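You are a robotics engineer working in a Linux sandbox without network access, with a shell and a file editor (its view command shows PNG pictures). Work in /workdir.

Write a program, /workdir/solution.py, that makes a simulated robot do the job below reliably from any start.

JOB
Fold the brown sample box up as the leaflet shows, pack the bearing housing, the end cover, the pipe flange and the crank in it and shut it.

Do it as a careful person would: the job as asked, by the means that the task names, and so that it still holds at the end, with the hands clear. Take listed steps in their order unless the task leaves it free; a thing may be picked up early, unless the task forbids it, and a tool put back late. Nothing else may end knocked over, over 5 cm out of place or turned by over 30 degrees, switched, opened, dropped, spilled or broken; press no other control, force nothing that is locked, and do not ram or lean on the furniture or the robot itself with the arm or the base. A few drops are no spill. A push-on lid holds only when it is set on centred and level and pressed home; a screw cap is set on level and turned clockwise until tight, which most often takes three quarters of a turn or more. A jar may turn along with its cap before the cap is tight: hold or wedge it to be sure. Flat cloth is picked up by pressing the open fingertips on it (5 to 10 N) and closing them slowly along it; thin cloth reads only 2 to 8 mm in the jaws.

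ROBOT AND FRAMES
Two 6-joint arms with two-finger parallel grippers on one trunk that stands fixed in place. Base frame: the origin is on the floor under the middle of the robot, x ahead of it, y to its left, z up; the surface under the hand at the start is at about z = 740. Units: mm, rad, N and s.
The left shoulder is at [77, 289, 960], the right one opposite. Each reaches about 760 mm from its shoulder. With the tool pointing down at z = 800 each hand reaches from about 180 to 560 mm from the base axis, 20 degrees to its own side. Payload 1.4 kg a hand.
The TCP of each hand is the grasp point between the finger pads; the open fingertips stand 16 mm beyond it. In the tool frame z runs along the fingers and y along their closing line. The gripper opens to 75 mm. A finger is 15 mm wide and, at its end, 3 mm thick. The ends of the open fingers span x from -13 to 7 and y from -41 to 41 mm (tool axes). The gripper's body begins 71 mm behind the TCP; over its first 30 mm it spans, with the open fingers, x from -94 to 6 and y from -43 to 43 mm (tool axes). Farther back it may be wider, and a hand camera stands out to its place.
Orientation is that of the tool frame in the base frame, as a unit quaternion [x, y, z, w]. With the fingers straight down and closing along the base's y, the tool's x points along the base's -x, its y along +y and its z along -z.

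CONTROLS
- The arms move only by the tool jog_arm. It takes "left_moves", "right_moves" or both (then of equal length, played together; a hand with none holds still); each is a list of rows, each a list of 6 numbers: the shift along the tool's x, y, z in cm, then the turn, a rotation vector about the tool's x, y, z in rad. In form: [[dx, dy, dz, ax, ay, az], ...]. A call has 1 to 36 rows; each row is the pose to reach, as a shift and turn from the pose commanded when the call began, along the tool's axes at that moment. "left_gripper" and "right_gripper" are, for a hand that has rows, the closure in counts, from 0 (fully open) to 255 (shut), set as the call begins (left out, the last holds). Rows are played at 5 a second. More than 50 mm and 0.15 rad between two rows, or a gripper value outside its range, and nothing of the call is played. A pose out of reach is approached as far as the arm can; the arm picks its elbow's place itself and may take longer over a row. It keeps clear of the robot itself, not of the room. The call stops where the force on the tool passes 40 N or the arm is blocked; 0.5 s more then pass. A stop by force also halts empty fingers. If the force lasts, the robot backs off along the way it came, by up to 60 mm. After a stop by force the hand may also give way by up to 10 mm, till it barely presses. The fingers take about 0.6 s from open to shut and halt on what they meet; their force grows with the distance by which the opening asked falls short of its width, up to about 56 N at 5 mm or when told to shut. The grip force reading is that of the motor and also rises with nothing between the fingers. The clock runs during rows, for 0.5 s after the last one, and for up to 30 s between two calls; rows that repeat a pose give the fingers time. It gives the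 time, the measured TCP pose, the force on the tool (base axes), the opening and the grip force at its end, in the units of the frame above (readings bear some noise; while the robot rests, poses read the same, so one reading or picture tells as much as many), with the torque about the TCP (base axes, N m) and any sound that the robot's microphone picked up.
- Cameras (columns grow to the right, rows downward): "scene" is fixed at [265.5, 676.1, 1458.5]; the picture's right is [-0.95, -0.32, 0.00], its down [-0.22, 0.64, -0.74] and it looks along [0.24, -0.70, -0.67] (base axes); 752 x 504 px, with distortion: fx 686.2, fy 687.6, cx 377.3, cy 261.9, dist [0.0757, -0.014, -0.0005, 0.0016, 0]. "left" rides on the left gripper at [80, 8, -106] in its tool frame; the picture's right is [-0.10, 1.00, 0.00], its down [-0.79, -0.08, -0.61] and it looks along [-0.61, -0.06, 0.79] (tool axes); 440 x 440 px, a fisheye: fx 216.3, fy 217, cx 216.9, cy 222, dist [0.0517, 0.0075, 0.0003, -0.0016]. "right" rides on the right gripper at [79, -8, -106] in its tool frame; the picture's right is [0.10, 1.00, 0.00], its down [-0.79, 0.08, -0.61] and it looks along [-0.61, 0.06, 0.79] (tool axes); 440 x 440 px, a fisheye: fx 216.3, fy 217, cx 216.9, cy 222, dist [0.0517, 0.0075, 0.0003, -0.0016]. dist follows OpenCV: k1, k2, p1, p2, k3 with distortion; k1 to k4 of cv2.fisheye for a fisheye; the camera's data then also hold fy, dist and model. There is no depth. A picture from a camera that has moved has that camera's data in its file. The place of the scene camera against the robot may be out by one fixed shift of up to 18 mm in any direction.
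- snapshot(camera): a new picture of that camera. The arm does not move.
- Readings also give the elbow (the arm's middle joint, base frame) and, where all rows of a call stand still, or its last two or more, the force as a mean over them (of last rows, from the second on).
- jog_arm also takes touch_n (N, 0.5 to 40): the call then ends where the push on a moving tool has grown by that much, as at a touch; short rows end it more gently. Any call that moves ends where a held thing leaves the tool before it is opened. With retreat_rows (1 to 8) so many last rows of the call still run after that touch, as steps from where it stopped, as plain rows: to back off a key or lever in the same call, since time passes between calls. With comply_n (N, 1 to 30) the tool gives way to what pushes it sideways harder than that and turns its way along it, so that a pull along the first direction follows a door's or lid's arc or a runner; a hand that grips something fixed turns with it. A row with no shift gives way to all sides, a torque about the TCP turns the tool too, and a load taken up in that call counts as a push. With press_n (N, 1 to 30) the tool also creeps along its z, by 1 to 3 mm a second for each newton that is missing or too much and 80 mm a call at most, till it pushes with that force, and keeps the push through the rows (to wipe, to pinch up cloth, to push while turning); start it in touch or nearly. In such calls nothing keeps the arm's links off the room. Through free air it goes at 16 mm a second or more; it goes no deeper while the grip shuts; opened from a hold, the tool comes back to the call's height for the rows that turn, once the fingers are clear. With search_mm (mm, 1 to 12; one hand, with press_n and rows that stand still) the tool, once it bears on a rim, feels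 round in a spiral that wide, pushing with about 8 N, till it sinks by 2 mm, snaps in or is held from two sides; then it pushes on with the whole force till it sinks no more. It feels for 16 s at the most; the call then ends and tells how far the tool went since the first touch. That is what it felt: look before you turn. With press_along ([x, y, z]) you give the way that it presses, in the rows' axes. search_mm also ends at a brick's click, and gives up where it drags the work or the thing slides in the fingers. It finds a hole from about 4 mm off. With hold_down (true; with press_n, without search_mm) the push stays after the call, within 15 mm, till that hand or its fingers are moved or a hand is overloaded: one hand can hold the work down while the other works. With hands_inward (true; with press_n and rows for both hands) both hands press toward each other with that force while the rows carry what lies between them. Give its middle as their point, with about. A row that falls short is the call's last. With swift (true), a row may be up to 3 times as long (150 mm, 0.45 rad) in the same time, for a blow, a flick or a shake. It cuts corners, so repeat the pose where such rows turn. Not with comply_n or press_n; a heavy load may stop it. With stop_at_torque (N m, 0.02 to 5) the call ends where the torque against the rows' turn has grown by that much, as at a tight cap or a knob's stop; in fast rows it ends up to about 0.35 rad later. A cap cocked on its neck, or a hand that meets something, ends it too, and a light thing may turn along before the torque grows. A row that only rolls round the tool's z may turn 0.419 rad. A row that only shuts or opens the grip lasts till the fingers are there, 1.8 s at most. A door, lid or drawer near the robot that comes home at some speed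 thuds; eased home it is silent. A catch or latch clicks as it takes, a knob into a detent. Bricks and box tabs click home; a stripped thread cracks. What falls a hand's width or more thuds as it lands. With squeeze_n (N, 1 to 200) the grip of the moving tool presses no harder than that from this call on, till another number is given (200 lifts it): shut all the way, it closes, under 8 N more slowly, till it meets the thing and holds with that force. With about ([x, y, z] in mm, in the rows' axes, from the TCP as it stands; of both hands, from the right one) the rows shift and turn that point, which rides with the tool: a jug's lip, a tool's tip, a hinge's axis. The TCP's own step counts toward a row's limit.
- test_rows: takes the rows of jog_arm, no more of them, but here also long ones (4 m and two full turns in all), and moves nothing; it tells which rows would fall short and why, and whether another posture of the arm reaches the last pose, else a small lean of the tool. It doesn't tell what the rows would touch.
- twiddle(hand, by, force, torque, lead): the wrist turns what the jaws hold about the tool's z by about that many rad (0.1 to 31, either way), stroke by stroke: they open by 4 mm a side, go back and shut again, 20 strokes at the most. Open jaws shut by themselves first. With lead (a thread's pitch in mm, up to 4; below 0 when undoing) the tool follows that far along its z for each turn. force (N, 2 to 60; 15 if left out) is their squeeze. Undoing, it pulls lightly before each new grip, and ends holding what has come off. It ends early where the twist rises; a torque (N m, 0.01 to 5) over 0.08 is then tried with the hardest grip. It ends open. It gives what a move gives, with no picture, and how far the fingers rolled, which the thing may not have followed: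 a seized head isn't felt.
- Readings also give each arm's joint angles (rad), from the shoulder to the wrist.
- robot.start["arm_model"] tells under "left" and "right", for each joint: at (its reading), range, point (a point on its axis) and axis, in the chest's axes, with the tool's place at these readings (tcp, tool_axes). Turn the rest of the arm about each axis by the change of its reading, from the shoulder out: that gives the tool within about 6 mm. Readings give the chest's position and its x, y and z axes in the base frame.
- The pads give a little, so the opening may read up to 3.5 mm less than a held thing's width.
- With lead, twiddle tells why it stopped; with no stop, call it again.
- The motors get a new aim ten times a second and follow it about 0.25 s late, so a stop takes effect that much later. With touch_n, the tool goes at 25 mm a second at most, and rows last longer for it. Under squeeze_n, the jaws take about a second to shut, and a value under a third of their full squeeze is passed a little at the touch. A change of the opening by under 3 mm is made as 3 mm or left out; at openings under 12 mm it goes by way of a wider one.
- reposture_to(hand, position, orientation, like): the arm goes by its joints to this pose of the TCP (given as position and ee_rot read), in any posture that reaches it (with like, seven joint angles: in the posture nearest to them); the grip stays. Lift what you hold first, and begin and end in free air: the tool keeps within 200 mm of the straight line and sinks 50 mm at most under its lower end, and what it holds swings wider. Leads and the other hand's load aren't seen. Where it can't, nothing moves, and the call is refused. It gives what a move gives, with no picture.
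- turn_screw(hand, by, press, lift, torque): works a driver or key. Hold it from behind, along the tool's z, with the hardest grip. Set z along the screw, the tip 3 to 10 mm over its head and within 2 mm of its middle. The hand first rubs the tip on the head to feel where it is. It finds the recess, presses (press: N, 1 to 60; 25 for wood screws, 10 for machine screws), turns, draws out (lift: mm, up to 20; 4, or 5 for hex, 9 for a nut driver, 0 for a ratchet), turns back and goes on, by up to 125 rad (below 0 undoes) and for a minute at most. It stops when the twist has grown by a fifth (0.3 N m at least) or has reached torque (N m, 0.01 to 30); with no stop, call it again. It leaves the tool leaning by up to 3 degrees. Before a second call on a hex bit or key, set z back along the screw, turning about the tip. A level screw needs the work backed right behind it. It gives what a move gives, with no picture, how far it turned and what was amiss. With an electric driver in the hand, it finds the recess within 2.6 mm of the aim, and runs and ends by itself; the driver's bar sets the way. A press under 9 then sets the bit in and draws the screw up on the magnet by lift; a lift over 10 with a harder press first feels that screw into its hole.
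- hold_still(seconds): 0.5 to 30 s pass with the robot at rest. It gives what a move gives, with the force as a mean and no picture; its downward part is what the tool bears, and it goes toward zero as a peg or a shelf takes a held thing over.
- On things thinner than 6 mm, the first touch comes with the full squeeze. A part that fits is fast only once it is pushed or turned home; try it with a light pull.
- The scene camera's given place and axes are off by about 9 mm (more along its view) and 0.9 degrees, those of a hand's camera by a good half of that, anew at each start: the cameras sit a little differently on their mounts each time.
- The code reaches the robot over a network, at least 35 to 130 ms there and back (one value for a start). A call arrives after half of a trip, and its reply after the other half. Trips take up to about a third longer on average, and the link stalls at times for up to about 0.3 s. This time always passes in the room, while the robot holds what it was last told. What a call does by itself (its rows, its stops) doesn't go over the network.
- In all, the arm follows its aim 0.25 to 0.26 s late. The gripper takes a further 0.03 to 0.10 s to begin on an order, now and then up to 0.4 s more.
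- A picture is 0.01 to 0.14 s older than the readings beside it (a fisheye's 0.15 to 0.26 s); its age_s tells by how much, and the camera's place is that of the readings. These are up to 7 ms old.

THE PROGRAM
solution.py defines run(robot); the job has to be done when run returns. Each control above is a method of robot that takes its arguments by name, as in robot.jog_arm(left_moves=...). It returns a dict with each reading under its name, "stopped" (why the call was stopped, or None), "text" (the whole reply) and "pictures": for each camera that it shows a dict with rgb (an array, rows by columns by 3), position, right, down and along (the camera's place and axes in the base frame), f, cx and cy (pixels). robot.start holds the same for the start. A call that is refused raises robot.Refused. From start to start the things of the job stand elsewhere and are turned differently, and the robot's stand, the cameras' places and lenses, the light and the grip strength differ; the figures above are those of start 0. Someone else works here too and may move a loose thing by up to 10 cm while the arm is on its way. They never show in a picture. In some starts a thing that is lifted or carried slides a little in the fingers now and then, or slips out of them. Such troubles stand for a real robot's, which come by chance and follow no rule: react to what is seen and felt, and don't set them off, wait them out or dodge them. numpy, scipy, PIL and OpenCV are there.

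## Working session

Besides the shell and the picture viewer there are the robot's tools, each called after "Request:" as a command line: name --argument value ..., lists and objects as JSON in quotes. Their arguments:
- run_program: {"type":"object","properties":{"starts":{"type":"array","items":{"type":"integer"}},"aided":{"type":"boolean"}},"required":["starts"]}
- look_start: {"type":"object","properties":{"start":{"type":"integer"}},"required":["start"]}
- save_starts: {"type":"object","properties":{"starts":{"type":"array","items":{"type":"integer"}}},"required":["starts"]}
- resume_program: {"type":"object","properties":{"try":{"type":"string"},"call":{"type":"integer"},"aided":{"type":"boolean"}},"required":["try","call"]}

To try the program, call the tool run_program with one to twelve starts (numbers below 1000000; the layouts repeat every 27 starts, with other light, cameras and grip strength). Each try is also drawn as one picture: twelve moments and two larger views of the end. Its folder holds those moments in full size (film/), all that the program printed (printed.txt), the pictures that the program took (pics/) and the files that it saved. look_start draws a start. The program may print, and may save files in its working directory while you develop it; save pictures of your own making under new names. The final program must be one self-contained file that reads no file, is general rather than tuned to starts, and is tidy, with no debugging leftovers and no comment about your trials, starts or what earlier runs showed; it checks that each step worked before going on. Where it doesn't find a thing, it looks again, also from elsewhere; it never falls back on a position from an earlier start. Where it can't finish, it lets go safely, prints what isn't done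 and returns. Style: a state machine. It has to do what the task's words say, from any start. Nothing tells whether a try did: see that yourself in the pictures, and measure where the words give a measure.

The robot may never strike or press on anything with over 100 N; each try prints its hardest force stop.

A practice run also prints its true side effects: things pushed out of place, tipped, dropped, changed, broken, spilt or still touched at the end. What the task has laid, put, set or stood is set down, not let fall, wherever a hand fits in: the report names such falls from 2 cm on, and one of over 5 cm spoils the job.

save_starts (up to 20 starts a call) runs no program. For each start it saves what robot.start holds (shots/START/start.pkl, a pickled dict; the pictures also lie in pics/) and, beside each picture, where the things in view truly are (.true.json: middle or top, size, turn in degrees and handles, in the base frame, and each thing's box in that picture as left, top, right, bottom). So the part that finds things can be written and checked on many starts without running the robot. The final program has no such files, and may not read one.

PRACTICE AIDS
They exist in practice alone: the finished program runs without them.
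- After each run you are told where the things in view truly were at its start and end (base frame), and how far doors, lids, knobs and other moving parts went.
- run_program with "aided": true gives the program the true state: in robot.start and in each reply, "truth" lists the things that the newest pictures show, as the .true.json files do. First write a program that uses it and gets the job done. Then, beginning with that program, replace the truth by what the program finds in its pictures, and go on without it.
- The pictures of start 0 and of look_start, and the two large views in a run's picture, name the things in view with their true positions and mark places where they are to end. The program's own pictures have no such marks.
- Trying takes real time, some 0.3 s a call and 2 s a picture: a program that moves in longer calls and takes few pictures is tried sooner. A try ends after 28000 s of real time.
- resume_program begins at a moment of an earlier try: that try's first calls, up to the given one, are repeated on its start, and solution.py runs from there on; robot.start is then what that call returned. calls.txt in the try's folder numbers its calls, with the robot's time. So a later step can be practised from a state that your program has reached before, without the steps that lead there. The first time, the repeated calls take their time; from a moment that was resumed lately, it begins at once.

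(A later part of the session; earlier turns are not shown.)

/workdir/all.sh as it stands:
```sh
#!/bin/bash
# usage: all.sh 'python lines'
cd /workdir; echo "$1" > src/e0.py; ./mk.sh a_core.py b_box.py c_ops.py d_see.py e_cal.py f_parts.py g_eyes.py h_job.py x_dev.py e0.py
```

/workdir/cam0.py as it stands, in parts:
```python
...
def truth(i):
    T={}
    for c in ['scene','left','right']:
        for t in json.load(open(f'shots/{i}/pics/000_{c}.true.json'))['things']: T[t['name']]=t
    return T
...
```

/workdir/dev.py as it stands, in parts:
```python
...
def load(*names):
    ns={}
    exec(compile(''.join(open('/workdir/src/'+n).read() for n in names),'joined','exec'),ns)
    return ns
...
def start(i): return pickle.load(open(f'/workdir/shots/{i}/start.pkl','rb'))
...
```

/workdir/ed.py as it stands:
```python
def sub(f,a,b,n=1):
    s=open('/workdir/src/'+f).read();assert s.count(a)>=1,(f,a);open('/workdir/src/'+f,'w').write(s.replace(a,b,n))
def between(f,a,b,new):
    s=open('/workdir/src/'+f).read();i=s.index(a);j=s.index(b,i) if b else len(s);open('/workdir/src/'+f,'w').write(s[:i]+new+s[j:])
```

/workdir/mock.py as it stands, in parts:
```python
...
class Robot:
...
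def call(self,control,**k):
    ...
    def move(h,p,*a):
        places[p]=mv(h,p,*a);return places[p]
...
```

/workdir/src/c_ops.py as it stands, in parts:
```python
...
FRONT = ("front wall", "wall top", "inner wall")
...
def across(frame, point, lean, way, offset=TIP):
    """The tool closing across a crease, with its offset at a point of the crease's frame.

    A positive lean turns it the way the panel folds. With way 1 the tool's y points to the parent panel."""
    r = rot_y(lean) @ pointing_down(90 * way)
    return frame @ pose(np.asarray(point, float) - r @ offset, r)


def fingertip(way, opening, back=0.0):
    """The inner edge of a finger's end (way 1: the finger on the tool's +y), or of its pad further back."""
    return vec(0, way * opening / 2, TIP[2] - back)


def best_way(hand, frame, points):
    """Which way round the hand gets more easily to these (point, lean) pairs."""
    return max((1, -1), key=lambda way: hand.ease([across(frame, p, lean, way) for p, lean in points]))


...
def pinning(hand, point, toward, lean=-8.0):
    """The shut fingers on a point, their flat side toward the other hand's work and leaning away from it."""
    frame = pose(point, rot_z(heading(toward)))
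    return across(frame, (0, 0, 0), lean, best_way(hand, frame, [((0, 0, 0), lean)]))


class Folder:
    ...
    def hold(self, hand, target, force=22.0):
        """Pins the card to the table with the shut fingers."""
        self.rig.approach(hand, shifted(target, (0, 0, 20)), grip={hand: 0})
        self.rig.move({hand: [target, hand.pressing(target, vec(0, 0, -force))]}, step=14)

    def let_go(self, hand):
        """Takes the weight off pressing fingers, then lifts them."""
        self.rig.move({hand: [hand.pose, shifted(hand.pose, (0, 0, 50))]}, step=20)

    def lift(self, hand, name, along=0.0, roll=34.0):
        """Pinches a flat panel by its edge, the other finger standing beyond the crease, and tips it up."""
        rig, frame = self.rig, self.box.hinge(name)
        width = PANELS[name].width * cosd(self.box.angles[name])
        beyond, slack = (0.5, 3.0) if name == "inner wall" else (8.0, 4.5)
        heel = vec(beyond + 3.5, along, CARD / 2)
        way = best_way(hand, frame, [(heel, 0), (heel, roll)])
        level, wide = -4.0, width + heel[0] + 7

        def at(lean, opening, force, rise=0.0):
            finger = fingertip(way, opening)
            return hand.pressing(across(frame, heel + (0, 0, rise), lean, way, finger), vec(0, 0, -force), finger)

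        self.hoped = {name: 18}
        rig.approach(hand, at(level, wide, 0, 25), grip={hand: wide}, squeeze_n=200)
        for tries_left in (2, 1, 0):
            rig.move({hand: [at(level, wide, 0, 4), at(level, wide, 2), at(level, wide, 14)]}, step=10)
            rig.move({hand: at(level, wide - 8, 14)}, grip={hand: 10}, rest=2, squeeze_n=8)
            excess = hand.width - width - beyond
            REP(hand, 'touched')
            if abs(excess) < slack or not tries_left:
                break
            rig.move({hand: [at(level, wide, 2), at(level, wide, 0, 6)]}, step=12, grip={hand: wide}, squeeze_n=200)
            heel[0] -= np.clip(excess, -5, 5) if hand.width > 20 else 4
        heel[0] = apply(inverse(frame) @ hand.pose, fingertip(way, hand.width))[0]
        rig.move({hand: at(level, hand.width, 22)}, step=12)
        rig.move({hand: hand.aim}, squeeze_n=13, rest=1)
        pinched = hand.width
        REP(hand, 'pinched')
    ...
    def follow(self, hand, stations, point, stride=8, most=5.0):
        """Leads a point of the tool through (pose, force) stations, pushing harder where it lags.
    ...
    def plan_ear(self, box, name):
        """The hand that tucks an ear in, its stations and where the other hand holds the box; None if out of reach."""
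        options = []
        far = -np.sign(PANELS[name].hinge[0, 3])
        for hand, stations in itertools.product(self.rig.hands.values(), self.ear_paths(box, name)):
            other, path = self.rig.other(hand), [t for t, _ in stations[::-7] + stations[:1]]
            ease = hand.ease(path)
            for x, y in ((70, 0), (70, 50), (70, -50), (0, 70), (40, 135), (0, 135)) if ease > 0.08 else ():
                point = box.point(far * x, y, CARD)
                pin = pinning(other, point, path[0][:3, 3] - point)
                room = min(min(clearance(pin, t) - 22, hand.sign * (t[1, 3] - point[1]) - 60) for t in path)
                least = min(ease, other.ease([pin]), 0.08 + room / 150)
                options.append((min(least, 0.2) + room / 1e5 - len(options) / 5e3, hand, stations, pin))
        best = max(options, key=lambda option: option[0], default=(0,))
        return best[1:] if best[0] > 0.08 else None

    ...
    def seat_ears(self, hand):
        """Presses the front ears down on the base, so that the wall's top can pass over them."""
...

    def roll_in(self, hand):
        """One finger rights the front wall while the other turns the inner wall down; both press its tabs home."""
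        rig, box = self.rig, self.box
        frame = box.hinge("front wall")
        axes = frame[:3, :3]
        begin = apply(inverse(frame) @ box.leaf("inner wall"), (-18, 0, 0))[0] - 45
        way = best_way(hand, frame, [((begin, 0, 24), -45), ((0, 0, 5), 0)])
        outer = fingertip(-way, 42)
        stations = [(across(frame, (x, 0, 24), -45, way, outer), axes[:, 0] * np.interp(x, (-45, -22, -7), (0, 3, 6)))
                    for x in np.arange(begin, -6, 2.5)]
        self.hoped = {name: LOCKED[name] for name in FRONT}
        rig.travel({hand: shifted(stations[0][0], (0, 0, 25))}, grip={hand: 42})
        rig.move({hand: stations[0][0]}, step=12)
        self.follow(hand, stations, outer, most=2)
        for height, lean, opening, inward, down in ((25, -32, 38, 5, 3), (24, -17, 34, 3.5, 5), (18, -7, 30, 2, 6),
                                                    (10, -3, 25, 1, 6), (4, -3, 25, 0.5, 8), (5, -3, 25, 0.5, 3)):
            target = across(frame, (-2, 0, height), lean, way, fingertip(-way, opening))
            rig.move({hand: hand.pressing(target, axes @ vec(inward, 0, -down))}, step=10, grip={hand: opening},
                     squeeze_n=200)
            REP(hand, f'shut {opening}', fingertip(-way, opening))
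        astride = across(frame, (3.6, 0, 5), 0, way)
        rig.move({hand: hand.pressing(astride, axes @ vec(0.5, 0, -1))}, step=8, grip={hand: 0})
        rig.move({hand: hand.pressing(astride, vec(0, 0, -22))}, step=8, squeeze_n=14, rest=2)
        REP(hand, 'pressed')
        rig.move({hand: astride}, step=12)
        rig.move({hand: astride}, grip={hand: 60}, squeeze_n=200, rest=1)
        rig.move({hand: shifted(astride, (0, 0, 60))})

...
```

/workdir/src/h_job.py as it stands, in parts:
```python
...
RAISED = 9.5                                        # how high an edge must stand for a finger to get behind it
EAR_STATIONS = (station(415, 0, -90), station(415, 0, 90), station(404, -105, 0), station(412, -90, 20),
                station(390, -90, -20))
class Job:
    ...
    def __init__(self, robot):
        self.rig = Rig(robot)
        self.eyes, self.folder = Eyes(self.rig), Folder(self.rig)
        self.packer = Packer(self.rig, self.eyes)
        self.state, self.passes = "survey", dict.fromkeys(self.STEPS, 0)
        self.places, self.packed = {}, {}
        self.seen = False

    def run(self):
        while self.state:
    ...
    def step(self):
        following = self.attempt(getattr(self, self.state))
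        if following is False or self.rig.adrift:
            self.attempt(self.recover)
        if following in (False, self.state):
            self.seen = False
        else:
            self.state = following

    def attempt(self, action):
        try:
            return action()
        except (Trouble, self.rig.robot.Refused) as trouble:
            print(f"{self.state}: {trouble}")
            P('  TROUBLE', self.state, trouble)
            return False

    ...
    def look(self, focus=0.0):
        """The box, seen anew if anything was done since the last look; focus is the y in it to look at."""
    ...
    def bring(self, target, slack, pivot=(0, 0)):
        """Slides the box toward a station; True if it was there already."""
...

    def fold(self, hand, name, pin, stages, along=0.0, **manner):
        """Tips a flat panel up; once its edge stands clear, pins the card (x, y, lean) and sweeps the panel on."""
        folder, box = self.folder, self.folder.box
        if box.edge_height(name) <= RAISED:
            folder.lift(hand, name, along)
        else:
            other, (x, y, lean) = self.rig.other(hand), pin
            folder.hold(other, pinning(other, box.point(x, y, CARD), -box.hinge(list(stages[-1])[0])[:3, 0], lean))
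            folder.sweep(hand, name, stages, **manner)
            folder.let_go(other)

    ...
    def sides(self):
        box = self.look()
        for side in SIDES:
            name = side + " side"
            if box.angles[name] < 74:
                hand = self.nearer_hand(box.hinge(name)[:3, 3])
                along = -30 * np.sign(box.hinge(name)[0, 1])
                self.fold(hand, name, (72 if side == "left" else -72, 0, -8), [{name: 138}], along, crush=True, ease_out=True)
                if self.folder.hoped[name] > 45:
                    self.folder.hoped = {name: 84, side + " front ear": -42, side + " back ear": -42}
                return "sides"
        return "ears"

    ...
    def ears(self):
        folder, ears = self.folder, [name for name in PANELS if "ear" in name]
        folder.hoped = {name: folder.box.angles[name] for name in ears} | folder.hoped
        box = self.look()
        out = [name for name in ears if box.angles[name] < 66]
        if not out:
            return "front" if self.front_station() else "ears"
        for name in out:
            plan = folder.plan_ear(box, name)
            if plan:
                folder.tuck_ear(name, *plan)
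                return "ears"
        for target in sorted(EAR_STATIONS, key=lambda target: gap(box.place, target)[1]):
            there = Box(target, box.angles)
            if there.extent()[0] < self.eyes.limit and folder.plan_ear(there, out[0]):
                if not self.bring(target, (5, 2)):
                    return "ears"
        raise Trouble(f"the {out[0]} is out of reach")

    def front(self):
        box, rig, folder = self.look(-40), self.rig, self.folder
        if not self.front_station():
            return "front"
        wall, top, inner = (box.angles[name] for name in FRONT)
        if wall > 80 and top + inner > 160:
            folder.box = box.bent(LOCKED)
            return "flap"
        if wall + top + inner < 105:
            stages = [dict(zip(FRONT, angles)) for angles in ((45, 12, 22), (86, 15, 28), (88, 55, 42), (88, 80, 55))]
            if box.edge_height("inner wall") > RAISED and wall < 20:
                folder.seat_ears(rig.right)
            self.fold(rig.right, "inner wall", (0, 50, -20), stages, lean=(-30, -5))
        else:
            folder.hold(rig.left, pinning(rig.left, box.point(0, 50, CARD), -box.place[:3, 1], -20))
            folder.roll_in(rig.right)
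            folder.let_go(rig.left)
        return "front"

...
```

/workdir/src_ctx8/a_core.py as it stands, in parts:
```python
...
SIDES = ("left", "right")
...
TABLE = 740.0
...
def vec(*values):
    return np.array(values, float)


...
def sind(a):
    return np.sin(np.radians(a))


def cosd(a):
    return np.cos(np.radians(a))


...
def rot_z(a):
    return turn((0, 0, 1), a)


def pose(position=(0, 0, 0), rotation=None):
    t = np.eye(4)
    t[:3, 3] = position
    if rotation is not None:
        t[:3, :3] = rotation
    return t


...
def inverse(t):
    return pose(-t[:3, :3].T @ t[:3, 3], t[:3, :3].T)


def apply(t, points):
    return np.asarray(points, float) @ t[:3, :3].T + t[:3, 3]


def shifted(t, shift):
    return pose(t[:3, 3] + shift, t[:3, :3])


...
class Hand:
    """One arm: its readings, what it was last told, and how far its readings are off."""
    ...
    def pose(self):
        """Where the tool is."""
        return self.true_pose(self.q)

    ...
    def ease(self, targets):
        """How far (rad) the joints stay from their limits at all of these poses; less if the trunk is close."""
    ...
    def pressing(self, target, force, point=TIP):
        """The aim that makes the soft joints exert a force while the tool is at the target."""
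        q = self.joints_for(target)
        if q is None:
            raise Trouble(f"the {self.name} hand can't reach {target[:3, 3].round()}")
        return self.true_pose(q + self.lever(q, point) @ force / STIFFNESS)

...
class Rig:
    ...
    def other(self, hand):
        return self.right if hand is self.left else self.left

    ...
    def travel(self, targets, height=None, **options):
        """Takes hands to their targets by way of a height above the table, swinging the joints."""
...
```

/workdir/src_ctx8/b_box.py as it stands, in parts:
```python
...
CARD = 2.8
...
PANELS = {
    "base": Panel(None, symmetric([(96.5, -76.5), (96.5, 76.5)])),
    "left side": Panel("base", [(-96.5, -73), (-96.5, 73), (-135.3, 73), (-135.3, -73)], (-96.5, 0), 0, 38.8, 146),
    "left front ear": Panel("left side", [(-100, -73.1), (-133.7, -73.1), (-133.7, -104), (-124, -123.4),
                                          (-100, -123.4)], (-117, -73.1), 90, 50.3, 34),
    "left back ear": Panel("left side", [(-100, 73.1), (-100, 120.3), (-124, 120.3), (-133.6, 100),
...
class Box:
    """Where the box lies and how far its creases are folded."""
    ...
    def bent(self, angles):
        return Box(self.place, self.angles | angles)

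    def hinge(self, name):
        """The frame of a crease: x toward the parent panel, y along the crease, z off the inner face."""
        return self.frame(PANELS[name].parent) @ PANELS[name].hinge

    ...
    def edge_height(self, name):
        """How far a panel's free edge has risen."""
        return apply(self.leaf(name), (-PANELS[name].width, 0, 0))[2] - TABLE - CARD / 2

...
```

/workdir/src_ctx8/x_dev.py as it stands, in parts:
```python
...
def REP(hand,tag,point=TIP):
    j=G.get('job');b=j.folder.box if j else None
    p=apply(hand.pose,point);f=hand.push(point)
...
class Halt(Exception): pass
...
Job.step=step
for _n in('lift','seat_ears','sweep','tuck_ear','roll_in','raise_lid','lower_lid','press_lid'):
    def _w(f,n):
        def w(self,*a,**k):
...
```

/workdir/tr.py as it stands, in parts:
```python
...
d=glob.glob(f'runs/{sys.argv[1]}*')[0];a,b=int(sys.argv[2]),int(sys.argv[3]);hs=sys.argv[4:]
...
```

```bash
cd /workdir; python3 tr.py 068_start33 446 453 left; echo; python3 tr.py 068_start28 438 445 left; echo;  python3 tr.py 068_start42 157 164 right; cat t_lift.py
```

```text
446 jog_ l [  0.6 276.4  -0.2] aim [-11.4 291.  -25.3] z[ 0. -5.] F[ -0.1   0.9 -13.8] w51 T73 F90 I105 RB80 LB86 
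447 jog_ l [ -0.1 273.5  -0.4] aim [-11.2 286.1 -25.1] z[ 0. -5.] F[ -0.2   0.7 -13.5] w42  
448 jog_ l [  0.4 276.   -1.2] aim [-18.1 300.  -38.8] z[ 0. -5.] F[ -0.    1.7 -21.1] w42  
449 jog_ l [  0.2 275.7  -1.2] aim [-18.1 300.  -38.8] z[ 0. -5.] F[  0.    1.8 -21.1] w42  
450 jog_ l [ -0.  273.3   0.1] aim [-14.7 292.5 -36.8] z[0. 2.] F[ -0.1   2.4 -20.4] w42 FL6 
451 jog_ l [  0.6 261.5   6.8] aim [  6.4 248.7 -37.2] z[-1. 53.] F[  0.7   1.6 -14.7] w20 FL0 
452 hold l [  1.4 255.7   4.2] aim [  5.9 244.9 -37.2] z[ 0. 52.] F[  0.6   1.7 -14.1] w10  
453 jog_ l [  1.2 269.7  16.2] aim [  1.1 261.7  -0.9] z[ 1. 52.] F[-0.4 -0.1 -6.4] w45  

438 jog_ l [  1.2 275.7  -0.7] aim [-11.4 290.4 -25.4] z[ 1. -4.] F[ -0.1   1.  -13.3] w52 T74 F90 I105 RB80 LB86 
439 jog_ l [  0.1 273.   -1. ] aim [-11.2 285.6 -25.2] z[ 0. -4.] F[ -0.1   0.7 -13.1] w43  
440 jog_ l [  0.5 275.5  -2.1] aim [-18.3 298.8 -39.1] z[ 0. -4.] F[  0.    1.8 -20.6] w43  
441 jog_ l [  0.5 275.5  -2.1] aim [-18.3 298.8 -39.1] z[ 0. -4.] F[  0.    1.8 -20.6] w43  
442 jog_ l [ -0.3 272.5  -0.2] aim [-15.  291.5 -37. ] z[0. 3.] F[ -0.    2.3 -20.1] w42 FL6 
443 jog_ l [  0.1 264.1   8.7] aim [  5.9 248.4 -36.8] z[-0. 54.] F[  0.4   1.4 -14.9] w27 FL17 
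444 hold l [  2.3 256.7   3.5] aim [  7.4 246.8 -36.8] z[ 1. 52.] F[  0.5   1.9 -13.7] w9  
445 jog_ l [  3.  272.2  16.1] aim [  3.  263.5  -0.7] z[ 2. 53.] F[-0.5 -0.3 -6.2] w46  

157 jog_ r [-116.9   29.2   -0.8] aim [-138.4   42.   -26.9] z[ 5. -1.] F[ -1.2   0.2 -13.7] w57  
158 jog_ r [-114.    29.8   -1. ] aim [-133.5   41.7  -26.9] z[ 5. -0.] F[ -1.    0.2 -13.6] w49  
159 jog_ r [-116.3   28.9   -2.2] aim [-151.6   49.   -40.8] z[ 5. -1.] F[ -2.1  -0.  -21. ] w49  
160 jog_ r [-115.6   29.5   -2.2] aim [-151.6   49.   -40.8] z[ 5. -0.] F[ -2.2  -0.1 -20.9] w49  
161 jog_ r [-113.9   30.9   -0.4] aim [-142.3   44.   -38.6] z[-2.  0.] F[ -2.8  -0.1 -20.3] w49 LS6 
162 jog_ r [-105.4   28.9   10.1] aim [-88.7  21.1 -39.7] z[-54.   1.] F[ -1.3  -0.4 -14.7] w33 LS16 
163 hold r [-95.9  27.3   3.8] aim [-85.   21.6 -39.7] z[-52.  -1.] F[ -1.5  -0.4 -13.5] w10  
164 jog_ r [-114.    27.3   18.3] aim [-102.    28.2   -0.3] z[-53.  -1.] F[ 0.8  0.8 -5.6] w53  
import re,glob,sys
for d in sorted(glob.glob('runs/0[56]*')):
    if d[5:8]<sys.argv[1]: continue
    try: L=open(d+'/dbg.txt').read().split('\n')
    except: continue
    for i,l in enumerate(L):
        m=re.match(r'\s+> lift (\w+) (.*)',l)
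        if not m: continue
        name=m[2]; key={'left side':'LS','right side':'RS','inner wall':'I','flap':'FL','left wing':'LW','right wing':'RW'}[name]
        if len(sys.argv)>2 and key not in sys.argv[2].split(','): continue
        s='';res='?'
        for k in L[i+1:i+14]:
            if '> ' in k: break
            mm=re.search(r'(narrowed|pinched|rolled) \[(.*?)\].* w ([\d.]+)',k)
            if mm:
                p=[float(v) for v in mm[2].split()]
                s+=f' {mm[1][0]}({p[0] if key[0] in "LR" else p[1]:.0f},z{p[2]:.1f},w{float(mm[3]):.0f})'
            if k.strip().startswith('true'):
                r=re.search(r' '+key+r'(-?\d+)',k);res=r[1] if r else '0';break
        print(d[5:8],d[14:],m[1][0],key,s,'->',res)
```

```bash
cd /workdir; sed -i 's/(narrowed|pinched|rolled)/(narrowed|touched|pinched|rolled)/' t_lift.py; python3 t_lift.py 061 LS,RS,FL,LW,RW | sed -E 's/,z[-0-9.]+//g; s/ t\([-0-9]+,w[0-9]+\)//g' | awk '{k=$1" "$2" "$4; c[k]++; if(c[k]<=2) print}' | paste - - | column -t -s$'\t' | cut -c1-170
```

```text
bash: column: command not found
```

```bash
cd /workdir; python3 t_lift.py 061 LS,RS,FL,LW,RW | python3 -c "
import sys,re,collections
D=collections.OrderedDict()
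for l in sys.stdin:
    t=l.split();m=re.search(r'p\((-?\d+),z[-\d.]+,w(\d+)\) r\((-?\d+),z[-\d.]+,w(\d+)\) -> (\S+)',l)
    if m: D.setdefault((t[0],t[1]),[]).append(f'{t[3]}:{m[2]}>{m[4]}={m[5]}')
for k,v in D.items(): print(*k,*v[:9])
"
```

```text
061 0 LS:46>9=4 LS:46>35=16 RS:46>10=14 RS:44>30=22
061 3 LS:46>9=14 RS:45>10=15 FL:42>10=10 FL:43>10=21 RW:40>9=0 RW:41>9=0 RW:42>27=19 RW:40>26=30 LW:37>27=15
065 27 LS:47>9=15 RS:48>9=5 RS:48>10=16 FL:43>9=7 FL:39>27=19 RW:39>10=10 RW:36>27=21 RW:39>25=31 LW:40>10=0
065 28 LS:47>10=15 RS:49>10=16
065 33 LS:44>9=11 LS:46>35=22 RS:51>10=17
065 37 LS:43>9=13 RS:48>10=13 RS:46>35=23 FL:45>10=0 FL:39>10=0 FL:41>9=0 FL:42>9=0 FL:40>10=0 FL:38>10=0
065 38 LS:46>10=0 LS:45>9=15 RS:47>9=15
065 40 LS:46>10=12 LS:44>35=21 RS:47>9=16
065 51 LS:44>10=2 LS:44>10=12 LS:42>35=24 RS:49>10=0 RS:49>10=0 RS:47>9=15
068 28 LS:45>10=11 LS:47>35=22 RS:48>10=15 FL:43>9=17 RW:40>9=14 RW:39>27=24 LW:39>10=17 LW:34>26=30
068 29 LS:48>9=16 RS:45>10=14
068 31 LS:48>9=16 RS:46>9=13
068 33 LS:44>10=5 LS:48>9=12 LS:44>34=26 RS:48>9=12 RS:47>35=24 FL:42>10=0 FL:42>9=0 FL:41>9=0 FL:42>8=0
068 37 LS:44>10=7 LS:46>10=11 LS:43>35=23 RS:46>9=12 RS:44>34=24
068 38 LS:45>9=10 LS:47>35=22 RS:45>35=14
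068 40 LS:46>35=14 LS:44>35=25 RS:43>35=15
068 42 LS:49>10=16
068 43 LS:43>34=15 RS:47>9=15
068 51 LS:44>9=3 LS:45>35=16 RS:50>9=14 FL:41>8=0 FL:40>9=0 FL:40>9=0 FL:41>9=0 FL:39>9=0 FL:40>10=0
```

```bash
cd /workdir; python3 t_lift.py 061 I | python3 -c "
import sys,re,collections
D=collections.OrderedDict()
for l in sys.stdin:
    t=l.split();m=re.search(r'p\((-?\d+),z[-\d.]+,w(\d+)\) r\((-?\d+),z[-\d.]+,w(\d+)\) -> (\S+)',l)
    if m: D.setdefault((t[0],t[1]),[]).append(f'{t[3]}:{len(re.findall(\"t[(]\",l))}x{m[2]}>{m[4]}={m[5]}')
for k,v in D.items(): print(*k,*v[:9])
"; cat src/e1.py; grep -n "^[0-9]* t=" runs/068_start33/dbg.txt | sed -n '28,45p' | tr '\n' ' '
```

```text
061 0 I:0x33>32=11 I:0x37>34=18
061 3 I:0x40>39=9 I:0x38>36=16
065 27 I:0x38>36=10 I:0x31>31=19
065 28 I:0x32>32=12
065 33 I:0x29>9=0 I:0x29>9=0 I:0x27>8=0 I:0x29>9=0 I:0x29>9=0 I:0x27>9=0 I:0x27>9=0 I:0x30>9=0 I:0x29>9=0
065 37 I:0x29>8=0 I:0x26>8=0 I:0x12>9=0 I:0x30>10=0 I:0x35>34=11 I:0x34>33=18
065 38 I:0x10>9=0 I:0x32>10=0 I:0x39>38=9 I:0x32>32=19
065 40 I:0x29>9=0 I:0x39>38=10 I:0x35>34=18
065 51 I:0x26>9=0 I:0x29>10=0 I:0x29>9=0 I:0x34>10=0 I:0x38>37=10 I:0x34>34=17
068 28 I:1x36>34=12 I:1x36>33=20
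068 29 I:1x36>34=12 I:1x36>33=20
068 31 I:1x34>34=12 I:1x37>33=21
068 33 I:2x38>33=11 I:1x38>33=21
068 37 I:1x39>33=11 I:1x35>33=20
068 38 I:1x39>34=11 I:1x37>33=21
068 43 I:1x36>33=12 I:1x36>33=21
068 51 I:1x38>33=11 I:1x36>33=21

def ang(j,name): return j.rig.fresh[name]['now'] if name in j.rig.fresh else np.nan
def probe(j,hand,name,along,a0,squeeze,press,steps,holds):
    rig,f=j.rig,j.folder;j.seen=False;box=j.look(200 if name=='flap' else 0)
    frame=box.hinge(name);width=PANELS[name].width;heel=vec(a0,along,CARD/2)
    way=best_way(hand,frame,[(heel,0),(heel,32)]);level,wide=-4.0,width+a0+7
    def at(lean,opening,force,rise=0.0):
        finger=fingertip(way,opening)
        return hand.pressing(across(frame,heel+(0,0,rise),lean,way,finger),vec(0,0,-force),finger)
    out=[]
    def rec(tag):
        t=inverse(frame)@hand.pose;y=t[:3,1]*np.sign(t[0,1]);h=apply(t,TIP)+y*hand.width/2
        out.append(f"{tag}:r{-np.degrees(np.arcsin(y[2])):.0f} th{ang(j,name):.1f} w{hand.width:.1f} f{rig.last[hand.name+'_finger_force']:.0f} a{h[0]:.0f}")
    rig.approach(hand,at(level,wide,0,25),grip={hand:wide},squeeze_n=200)
    rig.move({hand:[at(level,wide,0,4),at(level,wide,2),at(level,wide,14)]},step=10)
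    rig.move({hand:at(level,wide-8,14)},grip={hand:10},rest=2,squeeze_n=8);rec('t')
    heel[0]=hand.width-width-3
    rig.move({hand:at(level,hand.width,press)},step=12)
    if squeeze>0: rig.move({hand:hand.aim},squeeze_n=squeeze,rest=2)
    else: rig.move({hand:hand.aim},grip={hand:hand.width+squeeze},squeeze_n=200,rest=1)
    pinched=hand.width;rec('p')
    for lean in steps:
        rig.move({hand:at(lean,pinched,press-1)},step=45,turn_step=8.3);rec('')
    for k in range(holds):
        rig.call('hold_still',seconds=1);rec('h')
    P('  ',name,a0,squeeze,press,' | '.join(out))
    rig.move({hand:at(steps[-1]-4,pinched,5)},step=20,grip={hand:pinched+4},squeeze_n=200)
    rig.move({hand:[at(steps[-1]/2,wide,0,8),at(0,wide,0,40)]},grip={hand:wide})
    f.hoped={name:0}
def main(j):
    name='flap' if j.state=='flap' else 'right side'
    hand=j.rig.left if name=='flap' else j.rig.right
    along=0 if name=='flap' else -30*np.sign(j.folder.box.hinge(name)[0,1])
    for v in ((12,13,22,(0,4,8,12),2),(12,13,22,(12,),3),(12,8,22,(12,),3),(12,17,26,(12,),3),(12,-3,22,(12,),3),(18,13,22,(12,),3)):
        try: probe(j,hand,name,along,*v)
        except Trouble as e: P('T',e);j.attempt(j.recover)
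182:418 t=731 front #5 195:440 t=763 front #6 200:444 t=766 flap #1 205:454 t=785 flap #2 213:468 t=806 flap #3 221:482 t=828 flap #4 229:496 t=849 flap #5 237:510 t=870 flap #6 245:524 t=892 flap #7 250:534 t=910 flap #8 258:548 t=933 flap #9 266:562 t=954 flap #10 274:576 t=976 flap #11 282:590 t=997 flap #12 287:600 t=1016 flap #13 295:614 t=1039 flap #14 
```

```bash
cd /workdir; cat mock.py | head -70; cat mockall.sh; cat dev.py | head -30; cat ed.py
```

```text
from dev import *
from cam0 import truth
import traceback,time
ns=load('a_core.py','b_box.py','c_ops.py','d_see.py','e_cal.py','f_parts.py','g_eyes.py','h_job.py');globals().update({k:v for k,v in ns.items() if not k.startswith('__')})
LINES=[]
ns['MODE']={};ns['REP']=lambda *a,**k:None;ns['P']=lambda *a,**k:LINES.append(' '.join(map(str,a)));ns['print']=lambda *a:None
class Robot:
    class Refused(Exception): pass
def call(self,control,**k):
    self.n=getattr(self,'n',0)+1
    self.t=getattr(self,'t',0)+(0.5+0.2*max(len(k.get(h+'_moves',[])) for h in SIDES) if control=='jog_arm' else k.get('seconds',0.2))
    for h in self.hands.values():
        h.q=h.sent_q.copy();h.reading=h.sent.copy();h.width=75*(1-h.closure/255)
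        if k.get('squeeze_n')==25: h.width=28
        elif h.load: h.width=28
        elif k.get('squeeze_n') in (8,13) or (h.closure==221): h.width=40
    return {'stopped':None}
Rig.call=call
_play=Rig.play
def play(self,rows,o):
    _play(self,rows,o)
    for h in self.hands.values(): h.q=h.sent_q.copy();h.reading=h.sent.copy()
Rig.play=play
DD={1:580}
def sim(i):
    T=truth(i);r=Robot();r.start=start(i);j=Job(r);t=T['brown sample box'];b0=Box(station(*t['centre'][:2],t['yaw']))
    places={p:station(*T[p.name]['centre'][:2],T[p.name]['yaw']) for p in PARTS if p.name in T}
    e=j.eyes;e.snap=lambda *h:[None]*len(h)
    def fb():
        for k in range(len(OUTLOOKS)): e.outlook(k)
        return b0
    e.find_blank=fb;e.saw_metal=lambda p:True
    def cal(b):
        e.limit=DD.get(i,max(660,b.extent()[0]+25));side=float(np.clip(b.point(0,65)[1],-50,50))
        for h in j.rig.hands.values():
            for s in CALIBRATION_POSES:
                t=shifted(h.stance(*s),(0,side,0))
                if h.ease([t])>0.05: j.rig.approach(h,t,clear_of=h.stance(0,-90,0))
                else: LINES.append(f'skip {s}')
        return b
    e.calibrate=cal;ns['calibrate']=lambda *a:None
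    ns['measure']=lambda box,hoped,views,wide:(box.bent(hoped),1)
    ns['spot_parts']=lambda v:[(0.9,p,pl) for p,pl in places.items()]
    mv=j.packer.move
    def move(h,p,*a):
        places[p]=mv(h,p,*a);return places[p]
    j.packer.move=move
    LINES.clear()
    try: j.run()
    except Exception: LINES.append(traceback.format_exc())
    tr=[l for l in LINES if not l.startswith('   ')]
    print(i,j.state,list(j.passes.values()),j.rig.n,round(j.rig.t),sorted(set(tr))[:4])
    if len(sys.argv)==2: print('\n'.join(LINES))
for i in map(int,sys.argv[1:]): sim(i)
cd /workdir; (python3 mock.py 0 1 2 3 4 5 6 7 8 9 10 11 12 13 > v/m1.txt 2>&1 & python3 mock.py 14 15 16 17 18 19 20 21 22 23 24 25 26 > v/m2.txt 2>&1; wait); cat v/m1.txt v/m2.txt | grep -v " None .*\[\]$" | cut -c1-200 | head -8; echo mock done
import sys,glob,pickle,json,os
sys.path.insert(0,'/workdir')
import numpy as np,cv2
np.set_printoptions(precision=2,suppress=True,linewidth=220)
def load(*names):
    ns={}
    exec(compile(''.join(open('/workdir/src/'+n).read() for n in names),'joined','exec'),ns)
    return ns
def loadpic(f):
    p=json.load(open(f.replace('.png','.json')));p['rgb']=cv2.imread(f)[...,::-1].copy();return p
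def start(i): return pickle.load(open(f'/workdir/shots/{i}/start.pkl','rb'))
def rundir(n): return glob.glob(f'/workdir/runs/{n:03d}_*')[0]
def views_of(ns,d):
    """list of (View, record) from a run dir"""
    import copy
    st=start(0);out=[]
    for r in pickle.load(open(d+'/views.pkl','rb')):
        h=ns['Hand'](r['hand'],st);h.__dict__.update(r['state']);p=dict(r['pic']);p['rgb']=cv2.imdecode(p['rgb'],1)
        v=ns['View'](p,h);v.rgb=p['rgb'];out.append((v,r))
    return out
def sub(f,a,b,n=1):
    s=open('/workdir/src/'+f).read();assert s.count(a)>=1,(f,a);open('/workdir/src/'+f,'w').write(s.replace(a,b,n))
def between(f,a,b,new):
    s=open('/workdir/src/'+f).read();i=s.index(a);j=s.index(b,i) if b else len(s);open('/workdir/src/'+f,'w').write(s[:i]+new+s[j:])
```

```bash
cd /workdir; rm -rf src_ctx9; cp -r src src_ctx9; cat > t_reach.py <<'E'
from dev import *
ns=load('a_core.py','b_box.py','c_ops.py');globals().update({k:v for k,v in ns.items() if not k.startswith('__')})
st=start(0);H={n:Hand(n,st) for n in SIDES}
def station(x,y,yaw): return pose((x,y,TABLE),rot_z(yaw))
def lift_ease(hand,box,name,along,way,roll=34):
    frame=box.hinge(name);width=PANELS[name].width;heel=vec(4,along,CARD/2);wide=width+11
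    def at(lean,opening,force,rise=0.0):
        finger=fingertip(way,opening)
        return hand.pressing(across(frame,heel+(0,0,rise),lean,way,finger),vec(0,0,-force),finger)
    try: return [hand.ease([t]) for t in (at(-4,wide,0,25),at(-4,width,22),at(roll,width,17),at(roll-10,wide,3),at(roll/2,wide,0,8),at(0,wide,0,40))]
    except Trouble: return [-1]
for x,y,yaw,hn,name in ((375,0,-90,'left','left side'),(400,0,90,'right','left side'),(425,0,90,'right','left side'),(440,15,90,'right','left side')):
    for along in (0,30,55):
        b=Box(station(x,y,yaw));a=-along*np.sign(b.hinge(name)[0,1])
        print(x,y,yaw,along,max((lift_ease(H[hn],b,name,a,w) for w in (1,-1)),key=min).__repr__().replace('np.float64','')[:0],np.round(max((lift_ease(H[hn],b,name,a,w) for w in (1,-1)),key=min),2))
b=Box(station(380,-105,0))
for a in (-50,0,50): print('flap',a,np.round(max((lift_ease(H['left'],b,'flap',a,w) for w in (1,-1)),key=min),2),'inner',np.round(max((lift_ease(H['right'],b,'inner wall',a/2.5,w) for w in (1,-1)),key=min),2))
b=Box(station(350,5,85)@pose((0,-187,0)))
for a in (-25,0,25): print('wing',a,np.round(max((lift_ease(H['left'],b,'right wing',a,w) for w in (1,-1)),key=min),2),np.round(max((lift_ease(H['right'],b,'left wing',a,w) for w in (1,-1)),key=min),2))
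from cam0 import truth
print([(i,round(truth(i)['brown sample box']['centre'][0]),round(truth(i)['brown sample box']['yaw'])) for i in range(27) if truth(i)['brown sample box']['yaw']>30])
E
python3 t_reach.py; grep -h "cal " runs/068*/dbg.txt | cut -c1-70
```

```text
375 0 -90 0  [0.84 0.96 0.4  0.46 0.55 0.73]
375 0 -90 30  [0.9  1.02 0.48 0.53 0.62 0.8 ]
375 0 -90 55  [0.95 1.02 0.54 0.57 0.66 0.84]
400 0 90 0  [0.77 0.89 0.3  0.39 0.49 0.67]
400 0 90 30  [0.85 0.97 0.41 0.47 0.56 0.74]
400 0 90 55  [0.9  1.02 0.48 0.53 0.61 0.8 ]
425 0 90 0  [0.7  0.82 0.15 0.3  0.41 0.61]
425 0 90 30  [0.79 0.91 0.33 0.41 0.5  0.69]
425 0 90 55  [0.85 0.97 0.41 0.47 0.56 0.74]
440 15 90 0  [-0.58 -0.56 -0.29 -0.36 -0.42 -0.55]
440 15 90 30  [0.73 0.84 0.16 0.31 0.42 0.63]
440 15 90 55  [0.8  0.91 0.3  0.39 0.49 0.69]
flap -50 [0.97 0.95 0.68 0.7  0.76 0.87] inner [0.84 1.   0.72 0.72 0.75 0.77]
flap 0 [0.86 1.   0.57 0.6  0.66 0.77] inner [0.88 1.05 0.77 0.76 0.79 0.81]
flap 50 [0.73 0.87 0.41 0.46 0.53 0.65] inner [0.93 1.01 0.81 0.8  0.83 0.85]
wing -25 [0.93 1.05 0.58 0.6  0.68 0.83] [0.88 0.99 0.37 0.44 0.54 0.77]
wing 0 [0.88 1.01 0.52 0.55 0.63 0.78] [0.93 1.04 0.44 0.49 0.59 0.81]
wing 25 [0.82 0.95 0.45 0.5  0.57 0.72] [0.98 0.87 0.49 0.53 0.63 0.85]
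[(6, 494, 58), (9, 519, 63), (11, 524, 128), (12, 539, 56), (13, 493, 89), (15, 459, 64), (17, 446, 68), (19, 493, 107), (21, 527, 122)]
   cal 17 2.124375988094678
    cal (356,-176,-19.5)  limit 648.0
   cal 15 2.7695156179372424
    cal (370,-56,-94.2)  limit 728.0
   cal 17 2.638806973768392
    cal (477,-40,-24.1)  limit 764.0
   cal 16 1.6221544447188356
    cal (493,-40,58.2)  limit 768.0
   cal 15 5.007844319996056
   cal 17 1.7670899797944757
    cal (278,16,-102.2)  limit 660.0
   cal 17 1.879881660338012
    cal (527,-39,128.2)  limit 800.0
   cal 12 2.5697365454082903
    cal (502,14,88.0)  limit 800.0
   cal 15 2.4055037410899565
    cal (461,-75,63.4)  limit 692.0
   cal 17 2.1848895442061282
    cal (456,-86,-67.5)  limit 800.0
   cal 16 1.861873876314001
    cal (416,36,-75.1)  limit 712.0
```

```bash
cd /workdir; cat > /tmp/e.py <<'E'
from ed import *
between('c_ops.py','    def lift(self','        def at(lean','''    def lift(self, hand, name, roll=34.0):
        """Pinches a flat panel between its edge and its crease and tips it up."""
        rig, frame = self.rig, self.box.hinge(name)
        width = PANELS[name].width * cosd(self.box.angles[name])

        def ease(along, way):
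            return hand.ease([across(frame, (4, along, 0), lean, way, fingertip(way, width)) for lean in (0, roll)])

        along, way = max(itertools.product((0, -25, 25, -50, 50), (1, -1)), key=lambda choice: min(ease(*choice), 0.3))
        heel, level, wide = vec(4, along, CARD / 2), -4.0, width + 11

''')
sub('c_ops.py','''hand.width - width - beyond
''','''hand.width - width
''')
sub('c_ops.py','if abs(excess) < slack or not tries_left','if -2.5 < excess < 3 or not tries_left')
sub('c_ops.py','self.hoped = {name: 18}','self.hoped = {name: self.box.angles[name] / 2 + 14}')
sub('c_ops.py','''    def roll_in(self, hand):''','''    def curl(self, hand):
        """Pushes the raised inner wall over from close to its crease; else the crease below it would stay flat."""
        rig, box = self.rig, self.box
        frame = box.hinge("front wall")
        keys = np.array([[box.angles[name] for name in FRONT], (90, 8, 34), (90, 22, 45), (90, 88, 45)])
        slopes = np.maximum.accumulate(keys.sum(1))
        way = best_way(hand, frame, [((-30, 0, 52), -30), ((18, 0, 30), -5)])
        finger = fingertip(-way, 27)
        stations = []
        for slope in np.arange(slopes[0], slopes[-1], 4):
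            leaf = box.bent({name: np.interp(slope, slopes, k) for name, k in zip(FRONT, keys.T)}).leaf("inner wall")
            point = apply(inverse(frame) @ leaf, (-16, 0, -CARD / 2))
            force = np.interp(slope, (110, 132, 152), (2.5, 4.5, 9)) * vec(sind(slope - 24), 0, cosd(slope - 24))
            lean = np.interp(slope, (100, 220), (-30, -5))
            stations.append((across(frame, point, lean, way, finger), frame[:3, :3] @ force))
        self.hoped = dict(zip(FRONT, (52, 50, 25)))
        outside = shifted(stations[0][0], -6 * frame[:3, 0])
        rig.travel({hand: outside @ pose((0, 0, -35))}, grip={hand: 27})
        rig.move({hand: outside}, step=12)
        self.follow(hand, stations, finger, stride=5, most=4)
        rig.call("hold_still", seconds=4)
        REP(hand, 'curled', finger)
        back = [hand.pressing(target, share * force, finger)
                for (target, force), share in zip(stations[::-5], (0.7, 0.45, 0.25, 0.1))]
        rig.move({hand: back + [shifted(back[-1], frame[:3, :3] @ vec(-20, 0, 45))]}, step=15)

    def roll_in(self, hand):''')
sub('c_ops.py','''            other, path = self.rig.other(hand), [t for t, _ in stations[::-7] + stations[:1]]
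            ease = hand.ease(path)
''','''            other, path = self.rig.other(hand), [t for t, _ in stations[::-7] + stations[:1]]
            ease = min(hand.ease(path), hand.ease([shifted(t, (0, 0, 35)) for t in path[1:]]) + 0.04)
''')
sub('c_ops.py','''        options = []
        for lean, along, hand, side, way in itertools.product((0, -20), (0, -35, 35), rig.hands.values(), SIDES, (1, -1)):
''','''        options, sides = [], [side for side in SIDES if box.angles[side + " side"] > 45]
        for lean, along, hand, side, way in itertools.product((0, -20), (0, -35, 35), rig.hands.values(), sides, (1, -1)):
''')
sub('h_job.py','''    def fold(self, hand, name, pin, stages, along=0.0, **manner):''','''    def jostle(self):
        """Slides the box a little, so that a move that keeps failing is tried in another posture."""
        place = self.look().place
        self.bring(shifted(place, (14 * np.sign(380 - place[0, 3]), 0, 0)), (0, 0))
        self.seen = False

    def fold(self, hand, name, pin, stages, **manner):''')
sub('h_job.py','folder.lift(hand, name, along)','folder.lift(hand, name)')
sub('h_job.py','''                along = -30 * np.sign(box.hinge(name)[0, 1])
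''','')
sub('h_job.py','[{name: 138}], along, crush','[{name: 138}], crush')
between('h_job.py','        if wall + top + inner < 105:','        return "front"\n\n    def flap','''        if wall < 30:
            if box.edge_height("inner wall") > RAISED and wall < 20:
                folder.seat_ears(rig.right)
            stages = [dict(zip(FRONT, angles)) for angles in ((45, 10, 28), (88, 10, 32))]
            self.fold(rig.right, "inner wall", (0, 50, -20), stages, lean=(-30, -24))
        else:
            folder.hold(rig.left, pinning(rig.left, box.point(0, 50, CARD), -box.place[:3, 1], -20), 26)
            (folder.curl if top + inner < 50 else folder.roll_in)(rig.right)
            folder.let_go(rig.left)
''')
sub('h_job.py','''        if following in (False, self.state):
            self.seen = False
        else:
            self.state = following
''','''        if following in (False, self.state):
            self.seen = False
        else:
            self.state = following
        self.snags = self.snags + 1 if following is False else 0
        if self.snags % 3 == 2 and self.state in FOLDING and self.attempt(self.jostle) is False:
            self.attempt(self.recover)
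''')
sub('h_job.py','        self.seen = False\n\n    def run','        self.seen, self.snags = False, 0\n\n    def run')
sub('h_job.py','EAR_STATIONS = (','FOLDING = ("sides", "ears", "front", "flap", "wings", "back")\nEAR_STATIONS = (')
sub('x_dev.py',"('lift','seat_ears','sweep',","('lift','seat_ears','sweep','curl',")
E
python3 /tmp/e.py 2>&1 || PYTHONPATH=/workdir python3 /tmp/e.py; grep -n "self.hoped\[name\] > 45\|hoped\[name\] > 45" src/*.py; sed -i 's/elif k.get(.squeeze_n.) in (8,13) or (h.closure==221): h.width=40/elif k.get("squeeze_n") in (8,13): h.width=35/' mock.py; time ./mockall.sh
```

```text
src/h_job.py:250:                if self.folder.hoped[name] > 45:
mock done
real	4m9.589s
user	7m39.452s
sys	0m0.245s
```

```bash
cd /workdir; ./all.sh "pass"
```

```text
(no output)
```

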